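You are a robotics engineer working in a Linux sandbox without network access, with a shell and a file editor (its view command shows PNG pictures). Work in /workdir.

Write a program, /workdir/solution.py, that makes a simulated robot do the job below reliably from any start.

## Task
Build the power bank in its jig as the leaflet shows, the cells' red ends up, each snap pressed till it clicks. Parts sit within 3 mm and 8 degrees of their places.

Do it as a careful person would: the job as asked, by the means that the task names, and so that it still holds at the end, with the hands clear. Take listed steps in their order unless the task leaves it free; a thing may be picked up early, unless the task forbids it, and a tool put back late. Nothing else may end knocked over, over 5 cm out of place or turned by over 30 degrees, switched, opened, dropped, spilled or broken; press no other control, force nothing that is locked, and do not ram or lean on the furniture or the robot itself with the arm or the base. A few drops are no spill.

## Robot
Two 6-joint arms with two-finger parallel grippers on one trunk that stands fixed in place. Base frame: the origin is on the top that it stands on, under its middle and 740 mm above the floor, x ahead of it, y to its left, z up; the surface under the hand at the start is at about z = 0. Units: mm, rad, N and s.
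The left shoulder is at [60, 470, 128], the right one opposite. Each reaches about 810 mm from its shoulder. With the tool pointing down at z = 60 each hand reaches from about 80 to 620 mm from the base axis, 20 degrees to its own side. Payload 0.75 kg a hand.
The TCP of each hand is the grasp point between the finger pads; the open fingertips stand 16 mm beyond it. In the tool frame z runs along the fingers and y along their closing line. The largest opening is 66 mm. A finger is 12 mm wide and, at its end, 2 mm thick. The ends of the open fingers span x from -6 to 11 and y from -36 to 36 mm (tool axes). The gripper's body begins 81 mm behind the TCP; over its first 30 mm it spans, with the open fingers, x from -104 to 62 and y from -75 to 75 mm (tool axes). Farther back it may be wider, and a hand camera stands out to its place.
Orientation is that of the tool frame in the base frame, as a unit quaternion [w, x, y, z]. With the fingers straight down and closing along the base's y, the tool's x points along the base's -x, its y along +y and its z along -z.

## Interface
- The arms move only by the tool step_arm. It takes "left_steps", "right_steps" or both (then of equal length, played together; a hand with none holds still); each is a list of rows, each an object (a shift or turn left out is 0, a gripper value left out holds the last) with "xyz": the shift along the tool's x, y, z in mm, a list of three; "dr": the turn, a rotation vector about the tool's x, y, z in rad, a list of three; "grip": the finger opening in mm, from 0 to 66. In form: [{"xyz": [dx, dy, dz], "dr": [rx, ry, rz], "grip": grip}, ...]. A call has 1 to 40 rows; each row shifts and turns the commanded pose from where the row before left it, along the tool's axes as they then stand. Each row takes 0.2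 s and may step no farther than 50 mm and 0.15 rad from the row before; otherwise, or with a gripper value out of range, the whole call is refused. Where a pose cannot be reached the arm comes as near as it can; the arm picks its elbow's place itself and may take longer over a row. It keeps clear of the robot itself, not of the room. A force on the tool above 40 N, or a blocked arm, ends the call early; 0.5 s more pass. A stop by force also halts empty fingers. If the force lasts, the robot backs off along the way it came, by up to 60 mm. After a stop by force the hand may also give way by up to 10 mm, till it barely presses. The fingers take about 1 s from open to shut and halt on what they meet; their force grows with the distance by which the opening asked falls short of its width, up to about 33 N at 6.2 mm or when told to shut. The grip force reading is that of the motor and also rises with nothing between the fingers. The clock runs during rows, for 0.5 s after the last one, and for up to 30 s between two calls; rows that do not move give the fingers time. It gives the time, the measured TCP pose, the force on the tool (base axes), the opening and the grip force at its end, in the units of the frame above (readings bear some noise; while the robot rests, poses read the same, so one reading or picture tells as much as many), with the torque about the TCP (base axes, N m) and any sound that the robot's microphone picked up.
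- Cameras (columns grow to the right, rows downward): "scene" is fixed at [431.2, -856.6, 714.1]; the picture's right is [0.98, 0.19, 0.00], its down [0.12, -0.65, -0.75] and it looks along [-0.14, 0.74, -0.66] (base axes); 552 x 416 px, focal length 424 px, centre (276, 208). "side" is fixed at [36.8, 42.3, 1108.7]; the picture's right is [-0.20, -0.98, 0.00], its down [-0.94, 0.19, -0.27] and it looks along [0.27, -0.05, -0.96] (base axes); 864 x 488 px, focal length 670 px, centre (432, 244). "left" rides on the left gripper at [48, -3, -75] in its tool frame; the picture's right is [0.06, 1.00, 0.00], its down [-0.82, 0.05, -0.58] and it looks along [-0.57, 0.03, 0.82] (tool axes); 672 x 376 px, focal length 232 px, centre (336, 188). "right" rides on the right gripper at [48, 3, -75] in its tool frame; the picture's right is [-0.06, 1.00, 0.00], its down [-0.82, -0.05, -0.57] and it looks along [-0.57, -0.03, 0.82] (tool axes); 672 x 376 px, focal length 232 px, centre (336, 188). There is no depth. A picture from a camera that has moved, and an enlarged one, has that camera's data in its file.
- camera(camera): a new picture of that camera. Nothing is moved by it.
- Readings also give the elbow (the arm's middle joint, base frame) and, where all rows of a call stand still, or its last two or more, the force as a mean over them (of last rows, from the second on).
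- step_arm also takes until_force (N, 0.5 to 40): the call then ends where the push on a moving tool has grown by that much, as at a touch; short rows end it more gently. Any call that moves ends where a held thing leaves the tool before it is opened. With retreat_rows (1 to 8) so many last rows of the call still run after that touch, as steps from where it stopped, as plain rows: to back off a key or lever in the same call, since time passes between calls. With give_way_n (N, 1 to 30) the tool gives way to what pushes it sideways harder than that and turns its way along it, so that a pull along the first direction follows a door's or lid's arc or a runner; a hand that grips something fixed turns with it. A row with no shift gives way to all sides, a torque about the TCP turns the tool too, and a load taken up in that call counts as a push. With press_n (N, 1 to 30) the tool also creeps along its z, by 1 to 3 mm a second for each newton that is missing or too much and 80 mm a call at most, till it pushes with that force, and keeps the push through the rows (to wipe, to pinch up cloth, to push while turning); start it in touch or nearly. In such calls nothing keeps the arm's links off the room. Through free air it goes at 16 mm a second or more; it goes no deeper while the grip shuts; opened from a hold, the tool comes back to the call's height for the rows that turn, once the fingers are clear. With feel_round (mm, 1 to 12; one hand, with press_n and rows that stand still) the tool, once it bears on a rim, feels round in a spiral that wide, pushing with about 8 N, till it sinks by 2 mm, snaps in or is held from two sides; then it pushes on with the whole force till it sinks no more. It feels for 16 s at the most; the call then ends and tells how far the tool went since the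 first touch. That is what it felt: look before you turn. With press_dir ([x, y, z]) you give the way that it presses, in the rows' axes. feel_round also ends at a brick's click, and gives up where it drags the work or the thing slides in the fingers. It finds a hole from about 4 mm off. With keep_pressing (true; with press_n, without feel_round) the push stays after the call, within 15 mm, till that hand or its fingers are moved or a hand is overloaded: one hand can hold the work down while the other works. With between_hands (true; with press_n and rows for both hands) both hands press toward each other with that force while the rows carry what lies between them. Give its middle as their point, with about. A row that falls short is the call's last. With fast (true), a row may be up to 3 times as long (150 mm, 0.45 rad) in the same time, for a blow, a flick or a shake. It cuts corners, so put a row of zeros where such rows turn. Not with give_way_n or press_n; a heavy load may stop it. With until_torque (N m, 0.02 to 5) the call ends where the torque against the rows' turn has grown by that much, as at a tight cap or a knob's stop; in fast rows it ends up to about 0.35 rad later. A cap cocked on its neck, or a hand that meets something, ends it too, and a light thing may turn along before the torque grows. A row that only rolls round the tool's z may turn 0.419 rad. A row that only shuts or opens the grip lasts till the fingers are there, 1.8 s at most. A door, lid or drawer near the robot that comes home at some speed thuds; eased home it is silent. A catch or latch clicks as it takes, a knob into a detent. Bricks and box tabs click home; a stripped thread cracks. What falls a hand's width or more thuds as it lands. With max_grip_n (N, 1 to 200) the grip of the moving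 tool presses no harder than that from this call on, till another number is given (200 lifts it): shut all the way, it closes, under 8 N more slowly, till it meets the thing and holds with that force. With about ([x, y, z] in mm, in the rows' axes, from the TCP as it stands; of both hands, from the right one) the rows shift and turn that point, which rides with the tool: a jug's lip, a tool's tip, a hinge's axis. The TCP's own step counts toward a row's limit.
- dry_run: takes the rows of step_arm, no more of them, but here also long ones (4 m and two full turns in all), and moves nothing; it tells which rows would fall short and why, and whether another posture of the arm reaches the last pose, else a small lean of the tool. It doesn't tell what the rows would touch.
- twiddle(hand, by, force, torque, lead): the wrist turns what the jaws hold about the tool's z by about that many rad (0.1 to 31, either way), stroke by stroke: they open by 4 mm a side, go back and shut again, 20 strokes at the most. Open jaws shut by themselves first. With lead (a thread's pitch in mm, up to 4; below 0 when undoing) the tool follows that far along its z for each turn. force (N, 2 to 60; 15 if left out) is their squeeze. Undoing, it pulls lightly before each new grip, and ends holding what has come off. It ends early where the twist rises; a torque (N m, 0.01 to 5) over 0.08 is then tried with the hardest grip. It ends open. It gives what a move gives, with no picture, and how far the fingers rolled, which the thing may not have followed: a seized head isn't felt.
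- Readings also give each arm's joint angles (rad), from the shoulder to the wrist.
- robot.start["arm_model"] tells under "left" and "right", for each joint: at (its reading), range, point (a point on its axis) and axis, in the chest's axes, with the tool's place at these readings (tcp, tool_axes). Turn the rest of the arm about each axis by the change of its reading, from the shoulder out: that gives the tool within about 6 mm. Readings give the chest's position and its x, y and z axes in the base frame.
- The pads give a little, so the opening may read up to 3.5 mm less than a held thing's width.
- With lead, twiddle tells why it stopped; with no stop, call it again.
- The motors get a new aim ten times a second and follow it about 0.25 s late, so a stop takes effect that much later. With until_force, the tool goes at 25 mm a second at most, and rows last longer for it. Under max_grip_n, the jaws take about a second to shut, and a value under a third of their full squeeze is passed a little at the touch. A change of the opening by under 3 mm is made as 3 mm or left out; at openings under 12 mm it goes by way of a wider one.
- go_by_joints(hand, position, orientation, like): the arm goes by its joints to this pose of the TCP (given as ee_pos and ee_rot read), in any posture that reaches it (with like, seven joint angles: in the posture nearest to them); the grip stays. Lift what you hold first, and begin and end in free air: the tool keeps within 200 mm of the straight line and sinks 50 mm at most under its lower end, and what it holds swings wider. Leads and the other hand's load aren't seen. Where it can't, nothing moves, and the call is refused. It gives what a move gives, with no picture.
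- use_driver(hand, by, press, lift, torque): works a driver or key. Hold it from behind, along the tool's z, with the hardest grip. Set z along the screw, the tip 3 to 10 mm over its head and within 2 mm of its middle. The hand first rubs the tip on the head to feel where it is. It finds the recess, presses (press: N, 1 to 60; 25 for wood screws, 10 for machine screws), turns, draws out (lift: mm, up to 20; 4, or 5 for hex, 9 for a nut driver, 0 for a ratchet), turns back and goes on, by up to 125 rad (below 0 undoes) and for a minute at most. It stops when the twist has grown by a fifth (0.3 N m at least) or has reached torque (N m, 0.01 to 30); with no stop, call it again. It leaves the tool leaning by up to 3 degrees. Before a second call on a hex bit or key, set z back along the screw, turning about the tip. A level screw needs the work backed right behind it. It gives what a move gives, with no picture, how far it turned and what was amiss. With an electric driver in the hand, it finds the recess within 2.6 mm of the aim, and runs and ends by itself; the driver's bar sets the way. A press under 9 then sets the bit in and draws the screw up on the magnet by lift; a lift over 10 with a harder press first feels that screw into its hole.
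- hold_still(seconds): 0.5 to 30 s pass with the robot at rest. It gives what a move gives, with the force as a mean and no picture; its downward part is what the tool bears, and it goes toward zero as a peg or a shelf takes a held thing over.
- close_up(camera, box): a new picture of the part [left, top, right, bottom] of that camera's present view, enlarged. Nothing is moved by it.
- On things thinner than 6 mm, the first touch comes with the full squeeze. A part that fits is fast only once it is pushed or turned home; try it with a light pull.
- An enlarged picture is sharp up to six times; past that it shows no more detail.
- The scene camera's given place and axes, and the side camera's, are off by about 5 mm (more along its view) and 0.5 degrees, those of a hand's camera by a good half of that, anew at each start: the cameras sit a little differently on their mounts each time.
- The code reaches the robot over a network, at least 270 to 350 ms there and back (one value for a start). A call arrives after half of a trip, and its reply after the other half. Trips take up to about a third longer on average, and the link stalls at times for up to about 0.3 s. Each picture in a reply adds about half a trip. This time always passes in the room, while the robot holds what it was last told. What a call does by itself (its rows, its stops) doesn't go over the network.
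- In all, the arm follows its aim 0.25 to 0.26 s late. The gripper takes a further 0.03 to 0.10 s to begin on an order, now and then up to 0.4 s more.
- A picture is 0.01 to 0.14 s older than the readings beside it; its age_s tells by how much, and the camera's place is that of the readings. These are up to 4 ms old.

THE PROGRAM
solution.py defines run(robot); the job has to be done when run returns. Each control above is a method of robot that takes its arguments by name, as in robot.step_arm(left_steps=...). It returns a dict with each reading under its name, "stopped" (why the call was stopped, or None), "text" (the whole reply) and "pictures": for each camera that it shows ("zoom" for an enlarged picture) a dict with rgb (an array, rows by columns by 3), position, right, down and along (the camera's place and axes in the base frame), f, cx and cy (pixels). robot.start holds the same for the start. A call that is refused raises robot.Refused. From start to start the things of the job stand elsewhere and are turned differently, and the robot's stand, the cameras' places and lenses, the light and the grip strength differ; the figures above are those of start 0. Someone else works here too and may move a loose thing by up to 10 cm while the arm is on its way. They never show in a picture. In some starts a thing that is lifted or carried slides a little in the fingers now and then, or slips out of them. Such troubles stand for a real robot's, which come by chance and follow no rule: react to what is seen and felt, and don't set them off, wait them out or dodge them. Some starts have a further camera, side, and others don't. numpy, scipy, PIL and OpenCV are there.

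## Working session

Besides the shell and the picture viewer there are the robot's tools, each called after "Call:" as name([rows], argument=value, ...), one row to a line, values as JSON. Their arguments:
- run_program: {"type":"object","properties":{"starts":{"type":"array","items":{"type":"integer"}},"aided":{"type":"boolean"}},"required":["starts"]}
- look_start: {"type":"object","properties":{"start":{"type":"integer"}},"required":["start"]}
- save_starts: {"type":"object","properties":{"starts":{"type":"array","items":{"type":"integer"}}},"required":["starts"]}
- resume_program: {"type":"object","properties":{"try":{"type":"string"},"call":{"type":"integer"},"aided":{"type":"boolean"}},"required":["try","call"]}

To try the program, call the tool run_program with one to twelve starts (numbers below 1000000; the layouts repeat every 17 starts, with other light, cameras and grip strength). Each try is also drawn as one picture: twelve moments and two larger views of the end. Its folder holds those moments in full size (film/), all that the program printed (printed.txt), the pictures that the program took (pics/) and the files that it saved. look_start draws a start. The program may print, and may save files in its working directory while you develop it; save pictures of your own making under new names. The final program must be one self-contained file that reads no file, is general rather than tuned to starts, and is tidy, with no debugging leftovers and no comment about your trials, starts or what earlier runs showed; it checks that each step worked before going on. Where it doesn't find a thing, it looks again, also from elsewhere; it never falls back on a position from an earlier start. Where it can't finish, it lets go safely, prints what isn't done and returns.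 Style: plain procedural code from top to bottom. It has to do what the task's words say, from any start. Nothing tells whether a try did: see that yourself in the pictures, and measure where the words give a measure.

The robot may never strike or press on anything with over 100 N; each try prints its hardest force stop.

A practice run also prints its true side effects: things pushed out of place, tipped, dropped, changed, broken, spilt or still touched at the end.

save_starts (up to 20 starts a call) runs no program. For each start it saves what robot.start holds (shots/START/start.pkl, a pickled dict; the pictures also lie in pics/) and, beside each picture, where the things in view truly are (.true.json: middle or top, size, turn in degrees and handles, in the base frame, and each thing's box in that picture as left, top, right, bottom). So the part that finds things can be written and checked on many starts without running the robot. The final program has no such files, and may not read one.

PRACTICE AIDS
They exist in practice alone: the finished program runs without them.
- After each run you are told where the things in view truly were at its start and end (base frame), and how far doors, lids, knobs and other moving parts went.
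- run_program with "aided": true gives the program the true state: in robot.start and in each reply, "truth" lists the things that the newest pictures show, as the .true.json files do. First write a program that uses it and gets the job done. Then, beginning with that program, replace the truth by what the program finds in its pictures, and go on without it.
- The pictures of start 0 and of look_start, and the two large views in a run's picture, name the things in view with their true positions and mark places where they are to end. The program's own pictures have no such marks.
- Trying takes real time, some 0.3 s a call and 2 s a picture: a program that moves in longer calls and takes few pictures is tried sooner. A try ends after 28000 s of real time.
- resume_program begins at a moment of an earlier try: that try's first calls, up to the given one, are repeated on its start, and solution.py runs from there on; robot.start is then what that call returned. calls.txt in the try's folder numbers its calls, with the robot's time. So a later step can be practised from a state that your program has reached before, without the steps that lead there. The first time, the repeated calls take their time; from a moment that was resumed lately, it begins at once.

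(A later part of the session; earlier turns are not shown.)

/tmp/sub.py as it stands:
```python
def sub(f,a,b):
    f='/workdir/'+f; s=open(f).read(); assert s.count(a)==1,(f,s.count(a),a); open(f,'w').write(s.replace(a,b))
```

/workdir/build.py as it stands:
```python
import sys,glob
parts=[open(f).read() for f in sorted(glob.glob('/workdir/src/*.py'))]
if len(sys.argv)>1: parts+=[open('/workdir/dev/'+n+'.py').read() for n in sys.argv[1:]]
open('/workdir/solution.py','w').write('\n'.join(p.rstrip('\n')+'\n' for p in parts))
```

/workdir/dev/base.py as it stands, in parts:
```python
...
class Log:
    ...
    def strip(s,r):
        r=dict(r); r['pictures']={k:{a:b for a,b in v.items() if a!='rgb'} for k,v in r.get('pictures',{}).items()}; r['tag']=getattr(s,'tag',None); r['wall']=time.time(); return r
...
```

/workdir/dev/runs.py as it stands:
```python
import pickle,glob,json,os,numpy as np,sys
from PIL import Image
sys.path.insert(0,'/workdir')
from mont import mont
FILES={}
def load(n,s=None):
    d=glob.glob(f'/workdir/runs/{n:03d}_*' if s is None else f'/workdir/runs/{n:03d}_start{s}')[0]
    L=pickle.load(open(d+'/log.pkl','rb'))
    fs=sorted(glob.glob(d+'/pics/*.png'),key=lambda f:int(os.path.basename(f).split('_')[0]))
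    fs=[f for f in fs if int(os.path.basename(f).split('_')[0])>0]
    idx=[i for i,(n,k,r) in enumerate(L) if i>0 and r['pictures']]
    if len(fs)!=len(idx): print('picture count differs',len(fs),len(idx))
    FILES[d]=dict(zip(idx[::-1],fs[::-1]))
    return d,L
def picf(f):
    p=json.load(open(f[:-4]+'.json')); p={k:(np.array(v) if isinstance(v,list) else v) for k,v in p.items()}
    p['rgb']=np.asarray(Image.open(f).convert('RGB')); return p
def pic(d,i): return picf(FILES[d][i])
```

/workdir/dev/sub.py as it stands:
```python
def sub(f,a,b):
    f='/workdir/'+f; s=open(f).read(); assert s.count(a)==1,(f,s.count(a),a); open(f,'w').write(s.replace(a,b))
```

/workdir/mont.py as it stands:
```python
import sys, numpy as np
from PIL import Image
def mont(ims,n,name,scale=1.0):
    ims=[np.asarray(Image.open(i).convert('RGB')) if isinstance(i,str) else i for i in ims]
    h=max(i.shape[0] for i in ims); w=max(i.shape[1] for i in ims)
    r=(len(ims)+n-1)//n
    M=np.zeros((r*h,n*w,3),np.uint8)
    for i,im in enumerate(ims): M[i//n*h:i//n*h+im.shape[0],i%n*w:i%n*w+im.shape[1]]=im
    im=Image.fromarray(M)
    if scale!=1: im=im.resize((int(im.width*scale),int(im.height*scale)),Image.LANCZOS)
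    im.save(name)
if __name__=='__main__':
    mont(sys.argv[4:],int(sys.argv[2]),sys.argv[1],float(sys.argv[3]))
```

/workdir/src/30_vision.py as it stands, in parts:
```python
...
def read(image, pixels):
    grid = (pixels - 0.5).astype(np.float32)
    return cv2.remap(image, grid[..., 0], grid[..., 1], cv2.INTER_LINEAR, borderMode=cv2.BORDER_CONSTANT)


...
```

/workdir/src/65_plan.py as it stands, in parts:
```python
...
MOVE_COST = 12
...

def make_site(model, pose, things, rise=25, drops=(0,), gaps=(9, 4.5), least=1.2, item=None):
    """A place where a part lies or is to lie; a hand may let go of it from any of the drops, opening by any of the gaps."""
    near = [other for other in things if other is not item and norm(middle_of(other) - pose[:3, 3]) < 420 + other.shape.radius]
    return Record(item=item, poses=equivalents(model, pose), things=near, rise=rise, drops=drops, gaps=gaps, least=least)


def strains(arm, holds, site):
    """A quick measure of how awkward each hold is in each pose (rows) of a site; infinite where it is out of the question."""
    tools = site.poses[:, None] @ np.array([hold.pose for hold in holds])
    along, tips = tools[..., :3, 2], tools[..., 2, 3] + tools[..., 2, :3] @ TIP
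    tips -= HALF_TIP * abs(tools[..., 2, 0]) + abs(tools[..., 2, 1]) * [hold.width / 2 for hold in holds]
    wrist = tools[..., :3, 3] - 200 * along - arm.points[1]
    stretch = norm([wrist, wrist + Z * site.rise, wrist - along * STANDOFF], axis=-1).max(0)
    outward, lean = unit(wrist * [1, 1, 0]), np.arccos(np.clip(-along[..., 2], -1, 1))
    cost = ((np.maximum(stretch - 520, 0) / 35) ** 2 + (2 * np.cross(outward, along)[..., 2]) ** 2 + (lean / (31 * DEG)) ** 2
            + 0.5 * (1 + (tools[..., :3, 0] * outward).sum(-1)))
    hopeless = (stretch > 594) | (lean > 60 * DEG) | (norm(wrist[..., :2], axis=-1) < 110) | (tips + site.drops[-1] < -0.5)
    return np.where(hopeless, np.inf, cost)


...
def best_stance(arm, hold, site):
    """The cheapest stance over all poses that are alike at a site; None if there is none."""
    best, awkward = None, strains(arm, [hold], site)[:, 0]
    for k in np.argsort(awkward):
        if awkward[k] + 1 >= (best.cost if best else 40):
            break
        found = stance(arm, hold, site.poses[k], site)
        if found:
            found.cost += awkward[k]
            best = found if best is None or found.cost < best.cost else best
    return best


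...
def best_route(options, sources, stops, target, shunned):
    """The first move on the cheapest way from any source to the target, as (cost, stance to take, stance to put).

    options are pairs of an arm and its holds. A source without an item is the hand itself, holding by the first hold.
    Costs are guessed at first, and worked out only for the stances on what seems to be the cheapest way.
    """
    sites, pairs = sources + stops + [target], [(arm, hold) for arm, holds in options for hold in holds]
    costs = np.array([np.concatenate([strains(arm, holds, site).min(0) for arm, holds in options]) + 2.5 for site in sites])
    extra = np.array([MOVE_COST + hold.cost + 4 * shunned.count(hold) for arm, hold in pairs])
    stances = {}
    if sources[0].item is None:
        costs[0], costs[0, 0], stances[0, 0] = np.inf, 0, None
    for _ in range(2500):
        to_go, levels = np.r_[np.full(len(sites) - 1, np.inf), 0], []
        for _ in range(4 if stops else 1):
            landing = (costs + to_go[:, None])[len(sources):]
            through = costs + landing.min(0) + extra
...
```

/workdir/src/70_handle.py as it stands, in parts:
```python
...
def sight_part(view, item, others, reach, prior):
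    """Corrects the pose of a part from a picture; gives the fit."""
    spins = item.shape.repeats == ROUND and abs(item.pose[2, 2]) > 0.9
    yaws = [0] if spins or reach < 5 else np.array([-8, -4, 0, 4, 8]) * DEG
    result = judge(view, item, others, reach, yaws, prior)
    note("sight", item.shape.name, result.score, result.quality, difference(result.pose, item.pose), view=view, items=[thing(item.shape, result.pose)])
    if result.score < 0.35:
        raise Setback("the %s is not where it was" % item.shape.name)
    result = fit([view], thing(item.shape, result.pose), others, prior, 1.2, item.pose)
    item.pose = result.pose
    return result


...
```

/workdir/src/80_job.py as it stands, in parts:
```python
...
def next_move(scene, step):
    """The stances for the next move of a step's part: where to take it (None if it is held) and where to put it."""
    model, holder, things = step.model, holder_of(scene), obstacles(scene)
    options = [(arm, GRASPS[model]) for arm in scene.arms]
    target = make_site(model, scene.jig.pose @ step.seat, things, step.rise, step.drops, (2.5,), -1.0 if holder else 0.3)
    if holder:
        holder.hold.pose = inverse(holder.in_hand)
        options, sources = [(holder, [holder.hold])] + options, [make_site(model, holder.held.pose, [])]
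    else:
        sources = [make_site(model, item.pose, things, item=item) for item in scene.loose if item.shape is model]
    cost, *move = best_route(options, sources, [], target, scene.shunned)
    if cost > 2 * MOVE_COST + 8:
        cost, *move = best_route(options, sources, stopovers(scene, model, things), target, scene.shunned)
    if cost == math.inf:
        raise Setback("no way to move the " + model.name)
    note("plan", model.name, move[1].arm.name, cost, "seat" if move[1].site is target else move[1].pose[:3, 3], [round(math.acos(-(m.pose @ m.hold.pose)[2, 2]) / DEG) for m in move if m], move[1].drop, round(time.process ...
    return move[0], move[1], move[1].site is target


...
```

```bash
cd /workdir && cat runs/019_start20/notes.txt | cut -c1-200; ls runs/019_start20/v; cd runs/019_start20/v; python3 /workdir/mont.py /workdir/view/a.png 3 0.9 $(ls *.jpg | sort -n)
```

```text
487 === checkpoint step 14 call 487 t 928.40 cpu 2
487 plan sleeve right 28.74 seat [35, 56] 0 2
490 sight sleeve 0.47 0.83 [-0.8  0.3  2.1  0.7 -1.8 -0.7] #1
492 sight sleeve 0.36 0.78 [-0.3 -1.   0.4 -0.1 -0.1  0.2] #2
495 gripped 1.30 1.80 [-0.4 -0.9 -0. ]
497 held sleeve 0.81 204.93 [ 5.   0.8  3.8 -2.   0.1 -0.9] #3
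497 plan sleeve right 21.12 seat [57] 0 3
501 held sleeve 0.88 200.48 [0.4 0.6 1.2 0.6 0.1 1.4] #4
503 held sleeve 0.94 194.73 [-0.3  0.   0.4  0.5 -0.2  0.4] #5
505 held sleeve 0.95 199.76 [-0.   0.   0.   0.   0.   0.1] #6
505 base 0.00 0.00 [0. 0. 0. 0. 0. 0.] [0. 0. 0. 0. 0. 0.] #7
508 held sleeve 0.94 198.19 [ 0.1 -0.1 -0.  -0.1 -0.  -0.2] #8
508 base 0.00 0.00 [0. 0. 0. 0. 0. 0.] [0. 0. 0. 0. 0. 0.] #9
511 over [0.1 0.2 4.8] [1.6, -0.2, 0.0]
512 sunk [ 0.2  0.6 -5.4] [-2.5, -3.1, 0.3] None
515 held sleeve 0.95 196.72 [-0. -0.  0.  0.  0.  0.] #10
515 base 0.85 5.88 [0. 0. 0. 0. 0. 0.] [ 0.4 -0.1 -0.2  0.  -0.   0.6] #11
516 over [0.7 0.5 2.4] [-0.1, 0.9, -0.3]
517 sunk [-0.8 -0.8 -4.9] [-1.3, -0.8, 0.0] None
518 down [0.5 0.6 0.5] [-6.9, -8.4, 3.2]
519   press 10 [225.5 -63.6  11. ] [-6.0, 3.7, 21.0] None None
520   press 16 [232.2 -72.9   8.6] [-12.9, 1.4, 36.1] None None
521   press 22 [233.5 -71.1  10.7] [-0.2, 2.4, -0.8] None stopped in row 2 (right hand): the force on the tool passed its limit at 46 N (the readings are from after the stop); the commanded pose is no
523 pressed [ 13.9 -12.7  -4.7] 0
526 base 0.90 25.84 [-0.2 -0.8 -1.   0.1  0.1 -0.1] [-0.5 -0.   0.3 -0.   0.  -0.4] #12
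527 seated 0.86 [ 0.3  0.4  1.1 -0.2 -0.2  0.1] #13
529 sight sleeve 0.30 0.91 [ 0.2 -0.1  0.8  0.3  0.1 -0.2] #14
Traceback (most recent call last):
  File "solution.py", line 1824, in run
    try: main(robot)
         ~~~~^^^^^^^
  File "solution.py", line 1836, in main
    install(scene,STEPS[k])
    ~~~~~~~^^^^^^^^^^^^^^^^
  File "solution.py", line 1768, in install
    return put_in(scene, plan, step)
  File "solution.py", line 1698, in put_in
    press_home(scene, arm, item, step.snap)
    ~~~~~~~~~~^^^^^^^^^^^^^^^^^^^^^^^^^^^^^
  File "solution.py", line 1657, in press_home
    sight_part(look(arm, surroundings(item, 10)), item, neighbours(item, obstacles(scene)), 4, spread(2, 1.5, 1, 1))
    ~~~~~~~~~~^^^^^^^^^^^^^^^^^^^^^^^^^^^^^^^^^^^^^^^^^^^^^^^^^^^^^^^^^^^^^^^^^^^^^^^^^^^^^^^^^^^^^^^^^^^^^^^^^^^^^^
  File "solution.py", line 1504, in sight_part
    raise Setback("the %s is not where it was" % item.shape.name)
<run_path>.Setback: the sleeve is not where it was
1.jpg
1.pkl
10.jpg
10.pkl
11.jpg
11.pkl
12.jpg
12.pkl
13.jpg
13.pkl
14.jpg
14.pkl
2.jpg
2.pkl
3.jpg
3.pkl
4.jpg
4.pkl
5.jpg
5.pkl
6.jpg
6.pkl
7.jpg
7.pkl
8.jpg
8.pkl
9.jpg
9.pkl
```

View /workdir/view/a.png

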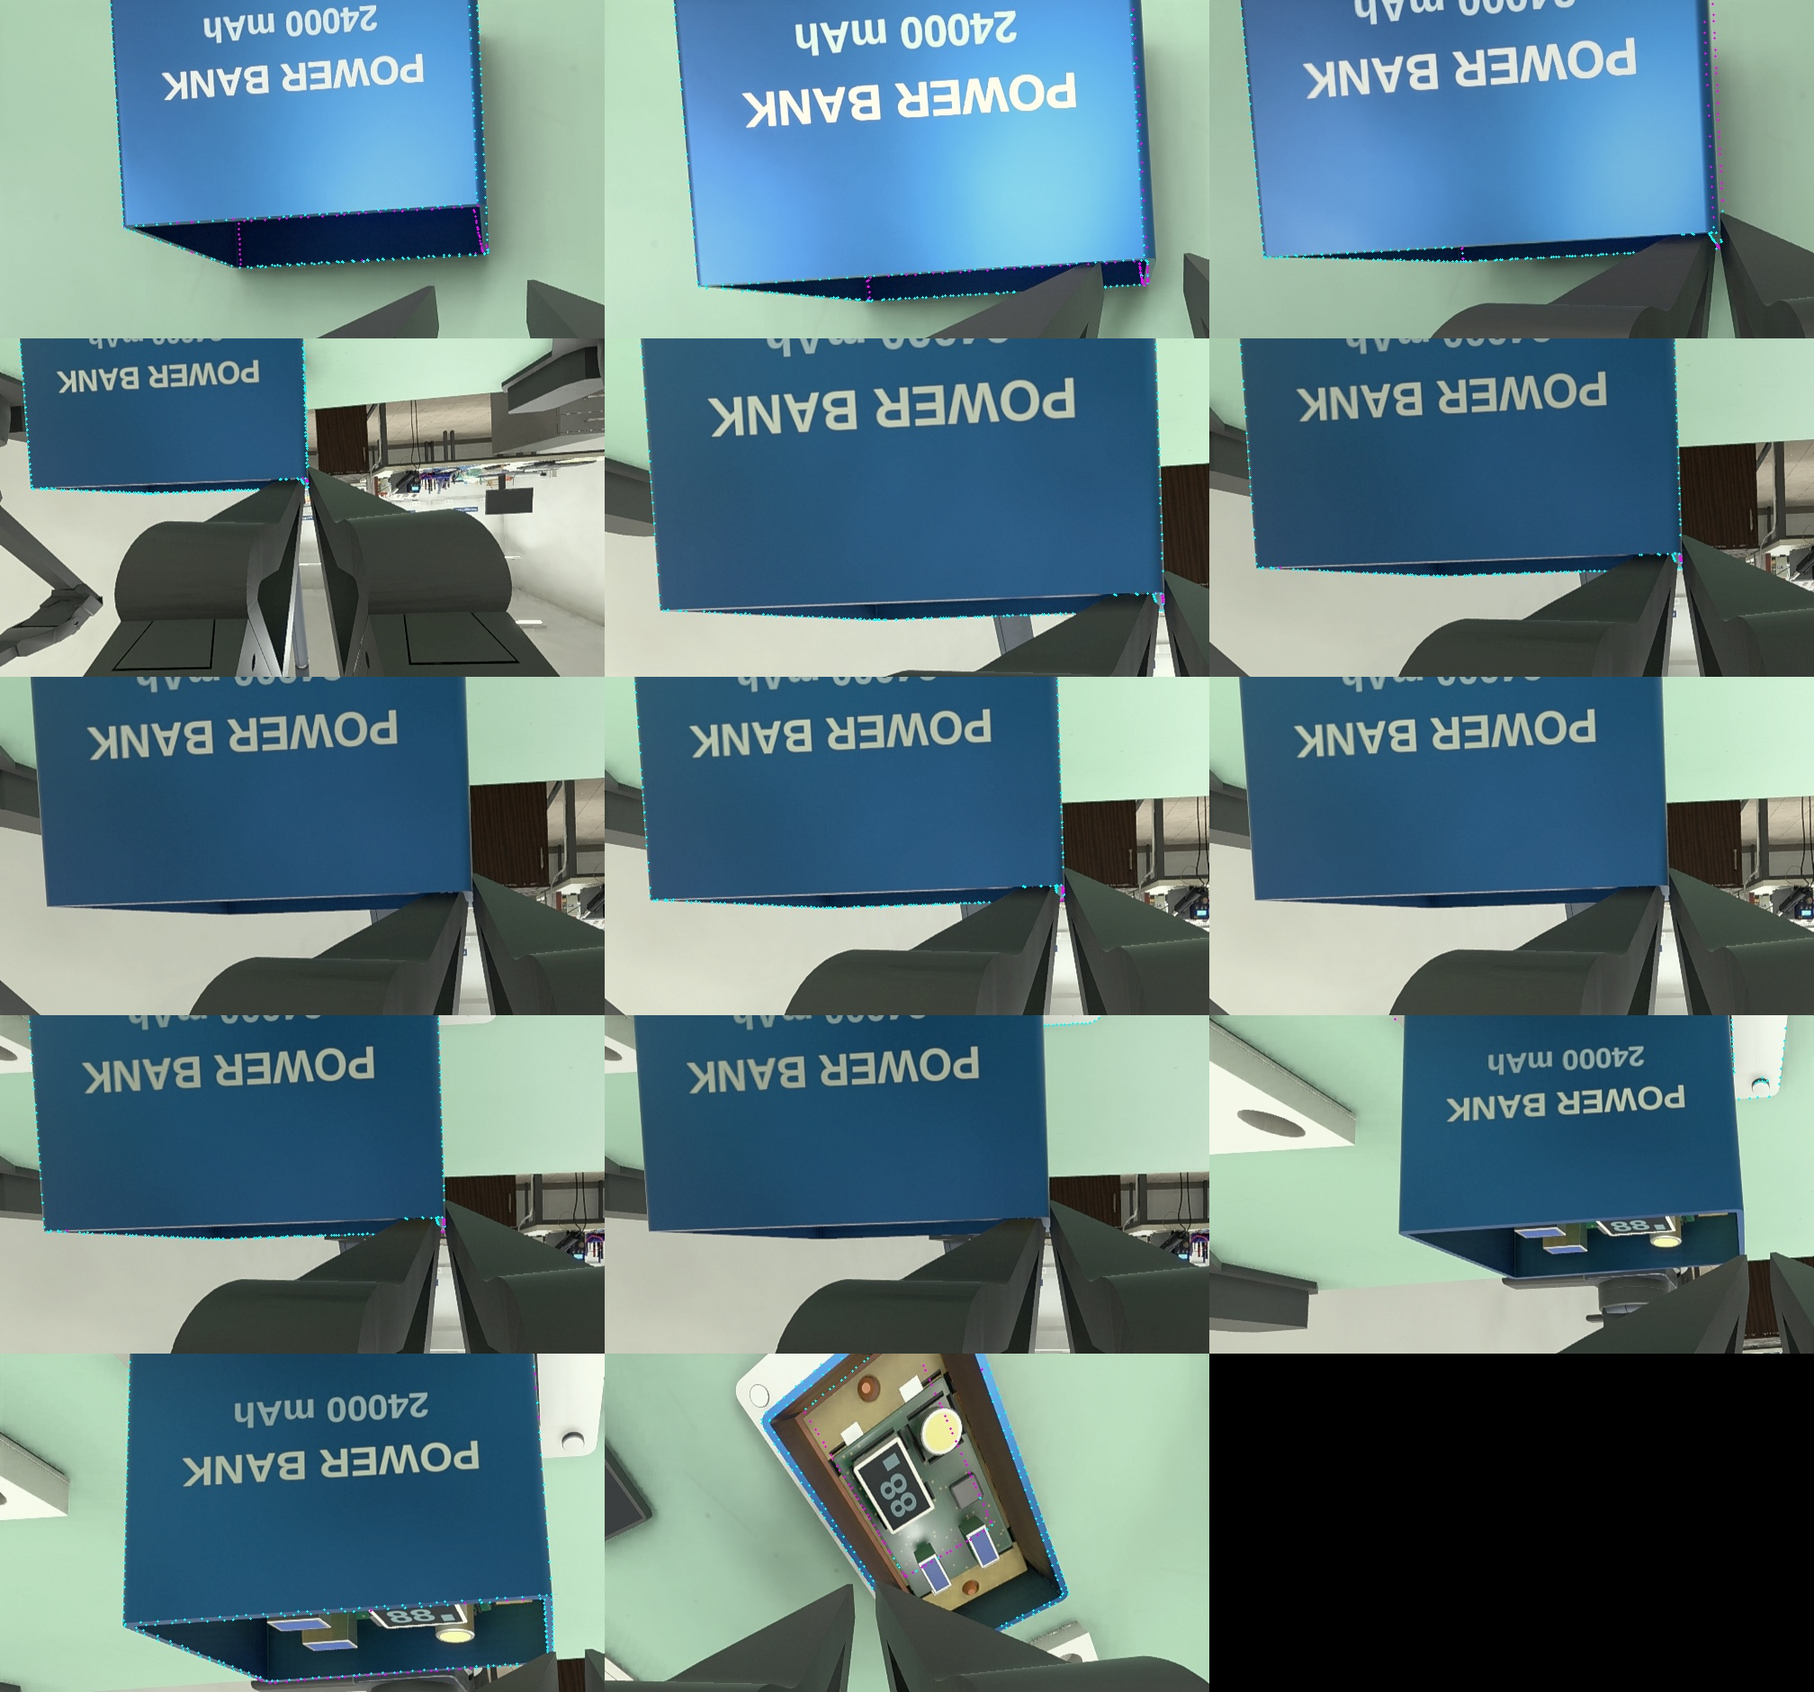

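```bash
cd /workdir
python3 - <<'E'
exec(open('/workdir/dev/sub.py').read())
sub('src/65_plan.py',"""    costs = np.array([np.concatenate([strains(arm, holds, site).min(0) for arm, holds in options]) + 2.5 for site in sites])
""","""    costs = np.array([np.concatenate([strains(arm, holds, site).min(0) for arm, holds in options]) + 2.5 for site in sites])
""")
sub('src/65_plan.py',"""            + 0.5 * (1 + (tools[..., :3, 0] * outward).sum(-1)))""","""            + 0.5 * (1 + (tools[..., :3, 0] * outward).sum(-1)) + [3 * MOVE_COST * site.exact * (hold.width < 5) for hold in holds])""")
sub('src/65_plan.py',"""least=1.2, item=None):""","""least=1.2, item=None, exact=False):""")
sub('src/65_plan.py',"""gaps=gaps, least=least)""","""gaps=gaps, least=least, exact=exact)""")
sub('src/65_plan.py',"""awkward[k] + 1 >= (best.cost if best else 40)""","""awkward[k] + 1 >= (best.cost if best else 80)""")
sub('src/80_job.py',"""-1.0 if holder else 0.3)""","""-1.0 if holder else 0.3, exact=True)""")
sub('src/70_handle.py',"""    if result.score < 0.35:""","""    if result.score < 0.35 and result.quality < 0.7:""")
E
python3 build.py dev m1
```

```text
(no output)
```

Call:
resume_program(try="018_start20", call=486, aided=true)

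```text
start 20: the program ran to its end; ended at 1179 s after 142 calls; force stops 0; side effects: none; picture: runs/020_start20/film.png
truly, at the start (base frame, mm): round cell middle [74.0, -43.0, 33.0], turned -25.0 degrees; round cell middle [285.0, 246.0, 33.0], turned -76.0 degrees; round cell middle [343.0, 215.0, 33.0], turned 156.0 degrees; round cell middle [410.0, 284.0, 33.0], turned -147.0 degrees; round cell middle [342.0, 145.0, 33.0], turned -58.0 degrees; round cell middle [75.0, 280.0, 33.0], turned -18.0 degrees; round cell middle [86.0, 150.0, 33.0], turned 118.0 degrees; round cell middle [107.0, -123.0, 33.0], turned 145.0 degrees; lower cell spacer middle [325.0, -37.0, 13.0], turned 104.0 degrees; upper cell spacer middle [300.0, 371.0, 11.0], turned 117.0 degrees; contact plate middle [266.0, -216.0, 14.0], turned -90.0 degrees; charging circuit middle [125.0, -200.0, 8.0], turned 29.0 degrees; charge display middle [192.0, -184.0, 18.0], turned -90.0 degrees; torch emitter middle [192.0, -234.0, 18.0], turned -90.0 degrees; blue sleeve middle [413.0, -410.0, 28.0], turned 31.0 degrees; top cap middle [361.0, -160.0, 8.0], turned -101.0 degrees
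truly, at the end (base frame, mm): lower cell spacer middle [215.0, -51.0, 23.0], turned 90.0 degrees; upper cell spacer middle [214.0, -51.0, 74.0], turned 90.0 degrees; contact plate middle [214.0, -52.0, 80.0], turned -90.0 degrees; charging circuit middle [214.0, -52.0, 89.0], turned -90.0 degrees; charge display middle [221.0, -65.0, 89.0], turned -90.0 degrees; blue sleeve middle [214.0, -51.0, 58.0], turned -90.0 degrees; top cap middle [214.0, -51.0, 102.0], turned -90.0 degrees; power knob middle [214.0, -87.0, 112.0], turned -76.0 degrees; bottom cap middle [214.0, -51.0, 13.0], turned -90.0 degrees; electronics board middle [229.0, -275.0, 6.0], turned -90.0 degrees; cell stand middle [205.0, 185.0, 9.0], turned -90.0 degrees; power bank leaflet middle [547.0, -38.0, 133.0], turned -91.0 degrees; shell carton middle [585.0, 400.0, 65.0], turned -85.0 degrees
wall 303 cpu 12
```

```bash
cd /workdir && cat runs/020_start20/notes.txt | cut -c1-200
```

```text
487 === checkpoint step 14 call 487 t 928.40 cpu 1
487 plan sleeve right 40.65 [  40. -180.    0.] [35, 56] 0 1
490 sight sleeve 0.53 0.85 [ 0.6  0.   2.4 -1.2  1.5  0. ] #1
492 sight sleeve 0.39 0.62 [-0.6 -1.2  0.1  0.  -0.3 -0.2] #2
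496 gripped 1.30 1.80 [-0.3  0.1 -1.2]
498 held sleeve 0.90 194.87 [4.  0.2 5.1 0.  0.1 0.4] #3
498 plan sleeve right 34.52 [  40. -180.    0.] [57] 0 2
501 held sleeve 0.78 132.57 [ 1.1 -1.2 -0.6  0.3  0.1 -0.8] #4
503 held sleeve 0.79 131.17 [ 0.2  0.1 -0.1 -0.1 -0.2 -0.1] #5
506   press 7 [  41.5 -176.    -1.9] [-3.6, 0.8, 16.1] None None
507 set down [ 1.3  3.8 -1.6] [0.4, -2.1, 0.3]
509 plan sleeve right 15.89 seat [0, 0] 0 2
512 sight sleeve 0.39 0.76 [-0.6 -1.4 -0.3  0.   0.   0.9] #6
515 sight sleeve 0.37 0.68 [ 0.2 -0.4  0.3  0.  -0.1 -0.1] #7
517 gripped 56.10 57 [-0.4  0.3 -0.4]
519 held sleeve 0.88 248.88 [ 0.2  0.  -0.  -0.  -0.1 -0. ] #8
519 plan sleeve right 14.71 seat [0] 0 2
522 held sleeve 0.90 252.37 [ 0.1  0.  -0.  -0.   0.   0. ] #9
524 held sleeve 0.89 249.34 [-0.  -0.1 -0.   0.1 -0.  -0. ] #10
526 held sleeve 0.90 251.90 [-0.   0.1  0.  -0.1  0.   0. ] #11
526 base 0.81 60.88 [-0.2 -1.8 -1.   0.2  0.1 -0. ] [-0.   0.3  0.1  0.  -0.   0.1] #12
529 held sleeve 0.94 267.69 [ 0.1  0.  -0.  -0.   0.1  0. ] #13
529 base 0.87 70.66 [-0.   0.9  0.2  0.6  0.1 -0.1] [-0.   0.5 -0.  -0.  -0.   0.2] #14
532 over [-0.4  0.6  4.6] [1.6, 3.2, -1.0]
533 sunk [-0.6 -0.6 -3.9] [-1.7, -4.4, -1.3] None
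536 held sleeve 0.85 190.94 [ 3.5 -0.6 -0.6  0.6  3.   0. ] #15
536 base 0.83 69.30 [ 0.  -0.1 -0.3  0.4 -0.  -0.2] [ 0.   0.  -0.  -0.  -0.   0.2] #16
538 over [0.5 0.7 3.6] [-1.3, -0.7, -3.4]
539 sunk [-0.2  1.1  0.9] [-3.1, -7.9, 4.1] None
540 sunk more [-0.3  0.9  0.9] [-3.6, -8.3, 3.5] None
543 held sleeve 0.87 195.72 [-0.3 -0.   0.   0.  -0.2  0. ] #17
543 base 0.87 66.51 [ 0.   0.2  0.1  0.2 -0.  -0.2] [ 0.  -0.2 -0.  -0.  -0.   0.2] #18
548 over [0.7 0.8 4.8] [-1.2, -1.8, -0.1]
549 sunk [ 0.7  0.2 -2.6] [-2.8, -5.2, 1.5] None
550 down [0.7 1.8 0.6] [2.4, 6.9, 7.5]
550 pressed [0.7 1.8 0.6] 1
553 base 0.84 15.42 [ 0.3 -0.2  0.1 -0.4 -0.1  0.3] [-0.  -0.   0.  -0.   0.  -0.3] #19
554 seated 0.83 [ 0.3  0.2 -0.  -0.1 -1.   0.3] #20
555 === checkpoint step 15 call 555 t 1057.30 cpu 6
555 plan top cap right 17.42 seat [0, 0] 0 6
558 sight top cap 0.93 0.98 [-1.7 -1.7  1.1  0.  -0.1  0.1] #21
561 sight top cap 0.92 0.98 [-0.  -0.4 -0.2  0.1  0.1 -0. ] #22
564 gripped 55.70 57 [-0.1 -0.5 -0.4]
566 held top cap 0.96 300.70 [ 0.1 -0.  -0.1 -0.1 -0.1  0. ] #23
566 plan top cap right 16.23 seat [0] 0 6
569 held top cap 0.95 289.85 [-0.   0.   3.7 -0.   0.2 -0. ] #24
571 held top cap 0.93 286.21 [ 0.  -0.   0.1  0.  -0.  -0.1] #25
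573 held top cap 0.96 301.93 [-0.  -0.   0.   0.1 -0.1  0. ] #26
573 base 0.98 143.00 [ 0.1 -1.5 -0.1  0.2  0.1  0.2] [ 0.2  0.9 -0.  -0.1  0.  -0.2] #27
576 held top cap 0.95 300.29 [ 0.1  0.  -0.  -0.1 -0.  -0. ] #28
576 base 0.97 135.32 [-0.2 -0.6  0.1  0.3 -0.   0.1] [ 0.2  0.9 -0.  -0.1  0.  -0.1] #29
577 over [0.2 0.4 6.7] [0.6, 0.6, -0.9]
578 sunk [ 0.3 -0.2 -4.5] [-1.6, -0.6, 2.5] None
579 down [ 0.2 -0.9  1.2] [2.9, 10.6, 1.4]
580   press 10 [218.7 -54.7  93.6] [2.7, 8.0, 12.7] None None
581   press 16 [218.3 -54.9  92.9] [3.1, 6.7, 9.5] snap None
582 pressed [-0.4 -1.3  0.1] 1
585 base 0.96 22.00 [-0.  -0.2  0.1  0.2  0.   0. ] [ 0.1 -0.1  0.   0.   0.  -0.1] #30
586 seated 0.99 [ 0.2 -0.4 -0.9  0.1 -0.2  0.1] #31
587 === checkpoint step 16 call 587 t 1109.10 cpu 8
587 plan red knob right 21.34 seat [1, 0] 1 10
590 sight red knob 0.69 0.77 [ 0.9 -1.   0.7  0.  -0.3  0. ] #32
593 sight red knob 0.68 0.80 [-0.1  0.2 -0.3  0.2 -0.  -0.1] #33
596 gripped 11.70 13 [-0.9 -0.6 -1. ]
598 held red knob 0.86 35.30 [-0.3 -0.1  0.5 -0.1 -1.   0. ] #34
598 plan red knob right 19.70 seat [1] 0 10
601 held red knob 0.76 33.40 [ 0.2  0.1 -0.4  0.  -0.8 -0. ] #35
601 base 0.81 78.49 [ 0.  -0.4 -0.6  0.2  0.1  0. ] [-0.  -0.1  0.1 -0.  -0.  -0. ] #36
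604 held red knob 0.82 32.62 [-0.   0.1 -0.   0.2 -0.6  0. ] #37
604 base 0.81 165.02 [ 0.1  0.2 -0.1  0.   0.  -0. ] [ 0.  -0.1  0.2  0.   0.  -0.1] #38
607 over [-0.1  0.1  4.4] [-0.3, -1.8, -2.1]
608 sunk [ 0.  -0.  -0.5] [0.2, -0.9, 6.1] None
608 down [ 0.  -0.   1.5] [0.2, -0.9, 6.1]
609   press 10 [218.1 -89.7 108.7] [1.5, 3.2, 7.5] None None
610   press 16 [218.  -89.7 108.3] [2.7, 5.1, 16.8] None None
611   press 22 [217.6 -89.8 108.3] [2.9, 0.1, 19.3] None None
612 pressed [-0.6  0.   1.4] 0
615 base 0.94 170.66 [-0.2 -0.  -0.9  0.  -0.3  0. ] [ 0.  -0.1 -0.1 -0.  -0.  -0.1] #39
616 seated 0.98 [ 0.7 -0.4  2.5 -0.3  1.2 -0.1] #40
618 sight red knob 0.74 0.96 [ 0.1  0.6  0.5  0.1 -0.4 -0. ] #41
622 touch [ 0.2 -0.4 -0.3] [-2.3, -4.5, 4.5]
623   press 12 [217.6 -90.5 115.1] [2.5, 6.3, 13.7] snap None
627 base 0.96 240.82 [-0.3  0.4 -0.1  0.2 -0.2 -0. ] [-0.   0.1 -0.   0.   0.  -0.1] #42
628 seated 0.97 [ 0.5 -0.1  0.8  0.6  1.2  0. ] #43
628 snaps 1
```

View /workdir/runs/020_start20/film.png

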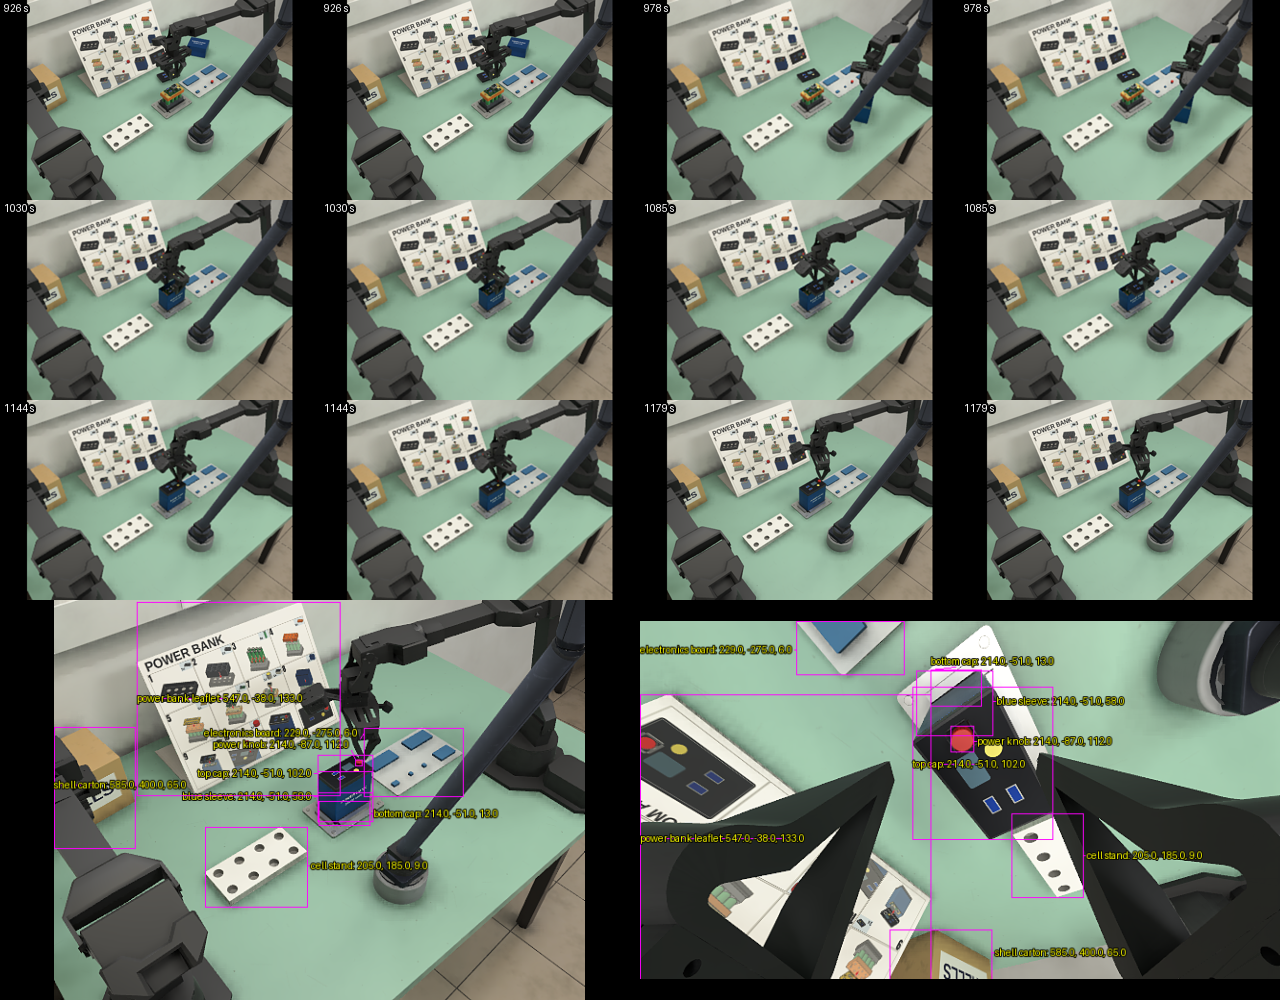

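```bash
cd /workdir
cd runs/020_start20/v; python3 /workdir/mont.py /workdir/view/a.png 3 0.7 5.jpg 7.jpg 12.jpg 16.jpg 20.jpg 29.jpg 31.jpg 38.jpg 40.jpg 41.jpg 42.jpg 43.jpg; cd ..; python3 - <<'E'
import pickle
L=pickle.load(open('log.pkl','rb'))
for t in L[-1][2].get('truth',[]) or L[-2][2].get('truth',[]): print(t)
E
```

```text
{'name': 'round cell', 'centre': [204.0, -40.0, 42.0], 'size': [18.0, 18.0, 65.0], 'yaw': -34.0, 'tilt': 0, 'foot_top_z': [10.0, 75.0]}
{'name': 'round cell', 'centre': [226.0, -18.0, 42.0], 'size': [18.0, 18.0, 65.0], 'yaw': -148.0, 'tilt': 0, 'foot_top_z': [10.0, 75.0]}
{'name': 'round cell', 'centre': [204.0, -61.0, 42.0], 'size': [18.0, 18.0, 65.0], 'yaw': 146.0, 'tilt': 0, 'foot_top_z': [10.0, 75.0]}
{'name': 'round cell', 'centre': [204.0, -83.0, 42.0], 'size': [18.0, 18.0, 65.0], 'yaw': -102.0, 'tilt': 0, 'foot_top_z': [10.0, 75.0]}
{'name': 'round cell', 'centre': [204.0, -18.0, 42.0], 'size': [18.0, 18.0, 65.0], 'yaw': 143.0, 'tilt': 0, 'foot_top_z': [10.0, 75.0]}
{'name': 'lower cell spacer', 'centre': [215.0, -51.0, 23.0], 'size': [90.0, 47.0, 26.0], 'yaw': 90.0, 'tilt': 0, 'foot_top_z': [10.0, 36.0]}
{'name': 'upper cell spacer', 'centre': [214.0, -51.0, 74.0], 'size': [90.0, 47.0, 22.0], 'yaw': 90.0, 'tilt': 0, 'foot_top_z': [63.0, 85.0]}
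{'name': 'contact plate', 'centre': [214.0, -52.0, 80.0], 'size': [88.0, 44.0, 5.0], 'yaw': -90.0, 'tilt': 0, 'foot_top_z': [78.0, 83.0]}
{'name': 'charging circuit', 'centre': [214.0, -52.0, 89.0], 'size': [60.0, 40.0, 15.0], 'yaw': -90.0, 'tilt': 0, 'foot_top_z': [81.0, 96.0]}
{'name': 'charge display', 'centre': [221.0, -65.0, 89.0], 'size': [24.0, 16.0, 11.0], 'yaw': -90.0, 'tilt': 0, 'foot_top_z': [84.0, 95.0]}
{'name': 'torch emitter', 'centre': [202.0, -70.0, 89.0], 'size': [12.0, 12.0, 11.0], 'yaw': -105.0, 'tilt': 0, 'foot_top_z': [84.0, 95.0]}
{'name': 'blue sleeve', 'centre': [214.0, -51.0, 58.0], 'size': [100.0, 57.0, 84.0], 'yaw': -90.0, 'tilt': 0, 'foot_top_z': [16.0, 100.0]}
{'name': 'top cap', 'centre': [214.0, -51.0, 102.0], 'size': [100.0, 57.0, 15.0], 'yaw': -90.0, 'tilt': 0, 'foot_top_z': [94.0, 110.0]}
{'name': 'power knob', 'centre': [214.0, -87.0, 112.0], 'size': [13.0, 13.0, 7.0], 'yaw': -76.0, 'tilt': 0, 'foot_top_z': [108.0, 115.0]}
{'name': 'bottom cap', 'centre': [214.0, -51.0, 13.0], 'size': [100.0, 57.0, 15.0], 'yaw': -90.0, 'tilt': 0, 'foot_top_z': [6.0, 21.0]}
{'name': 'electronics board', 'centre': [229.0, -275.0, 6.0], 'size': [222.0, 132.0, 12.0], 'yaw': -90.0, 'tilt': 0, 'foot_top_z': [0.0, 12.0]}
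```

View /workdir/view/a.png

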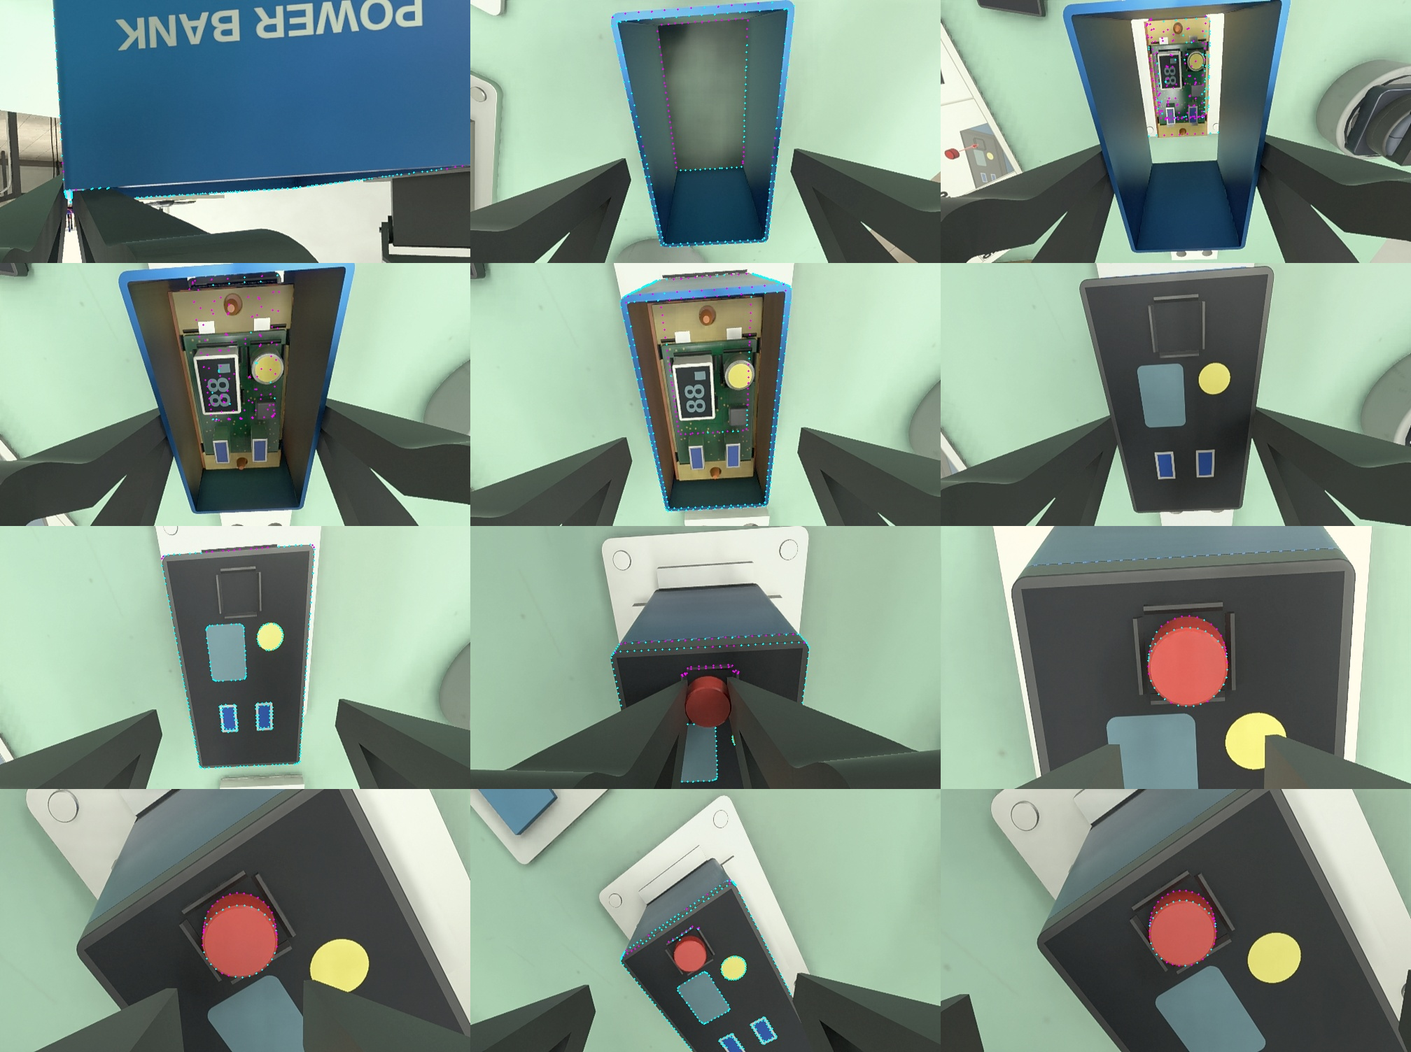

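```bash
cd /workdir && python3 - <<'E'
exec(open('/workdir/dev/sub.py').read())
import re,numpy as np
for s in (17,20,21,24):
    for l in open(f'runs/018_start{s}/notes.txt'):
        m=re.match(r'(\d+) held (.*?) [\d.]+ [\d.]+ \[(.*?)\]',l)
        if m:
            v=np.array(m[3].split(),float)
            if abs(v[:3]).max()>1.5 or abs(v[3:]).max()>3: print(s,l.strip())
E
for s in 21 24; do tail -22 runs/018_start$s/notes.txt | grep -v "^ \|Trace" | cut -c1-160; done
python3 - <<'E'
import sys; sys.path.insert(0,'/workdir/dev')
from runs import *
for s in (21,24):
    d,L=load(18,s)
    for i,(n,k,r) in enumerate(L):
        if r.get('stopped'):
            for j in range(i-2,i+1):
                n,k,r=L[j]; h='left' if 'left_steps' in k else 'right'
                if 't' in r and h+'_ee_pos' in r: print(s,j,n,len(k.get(h+'_steps',[])),r['t'],r[h+'_ee_pos'],r[h+'_opening'],r['stopped'], r.get('heard'))
E
```

```text
17 108 held cell 0.54 55.48 [-0.3  1.7  0.8 -1.4 -0.1  0. ] #19
17 223 held cell 0.57 61.11 [-0.2  0.6  2.5 -0.2  0.9  0.1] #59
20 80 held lower spacer 0.96 357.75 [ 0.6 -0.   1.7 -0.1 -0.   0.1] #3
20 172 held cell 0.53 56.18 [-0.1  0.4  2.4  0.1  1.2 -0. ] #39
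21 138 held cell 0.56 57.40 [ 2.1 -0.8  0.5  0.8  1.5  0. ] #29
21 226 held cell 0.64 54.22 [-1.6  0.   1.3  0.1 -1.2  0. ] #59
222   trim [-0.4  0.2 -1.3]
223   trim [-0.3  0.1 -0.6]
223 miss [-0.3 -0.2 -0.5]
224 gripped 16.60 18.30 [ 0.1  0.4 -0.5]
226 held cell 0.64 54.22 [-1.6  0.   1.3  0.1 -1.2  0. ] #59
231 held cell 0.32 8.70 [ 0.2  0.2  0.1  0.4 -0.6  0.1] #60
<run_path>.Setback: the cell is not in the hand
174   trim [-0.7 -0.2 -2.2]
174 miss [-0.7 -0.4 -2.2]
175 sight cell 0.41 0.56 [-0.1 -0.  -0.2 -0.   0.   0.3] #38
176   trim [0.7 0.1 0.1]
176 miss [0.7 0.  0.2]
177 gripped 16.60 18.30 [ 1.1 -0.2 -0.3]
<run_path>.Setback: the right arm was stopped
21 225 step_arm 4 439.8 [200.5, 411.4, 91.2] 16.6 None None
21 227 step_arm 19 443.1 [215.0, 397.7, 171.5] 0.0 stopped in row 7 (left hand): the held thing left the tool; the commanded pose is now the measured one None
24 176 step_arm 4 377.7 [133.0, 55.9, 64.1] 36.5 None None
24 177 step_arm 2 379.4 [133.3, 55.7, 63.6] 16.6 None None
24 178 step_arm 5 382.0 [132.7, 56.3, 84.8] 0.0 stopped in row 5 (right hand): the held thing left the tool; the commanded pose is now the measured one None
```

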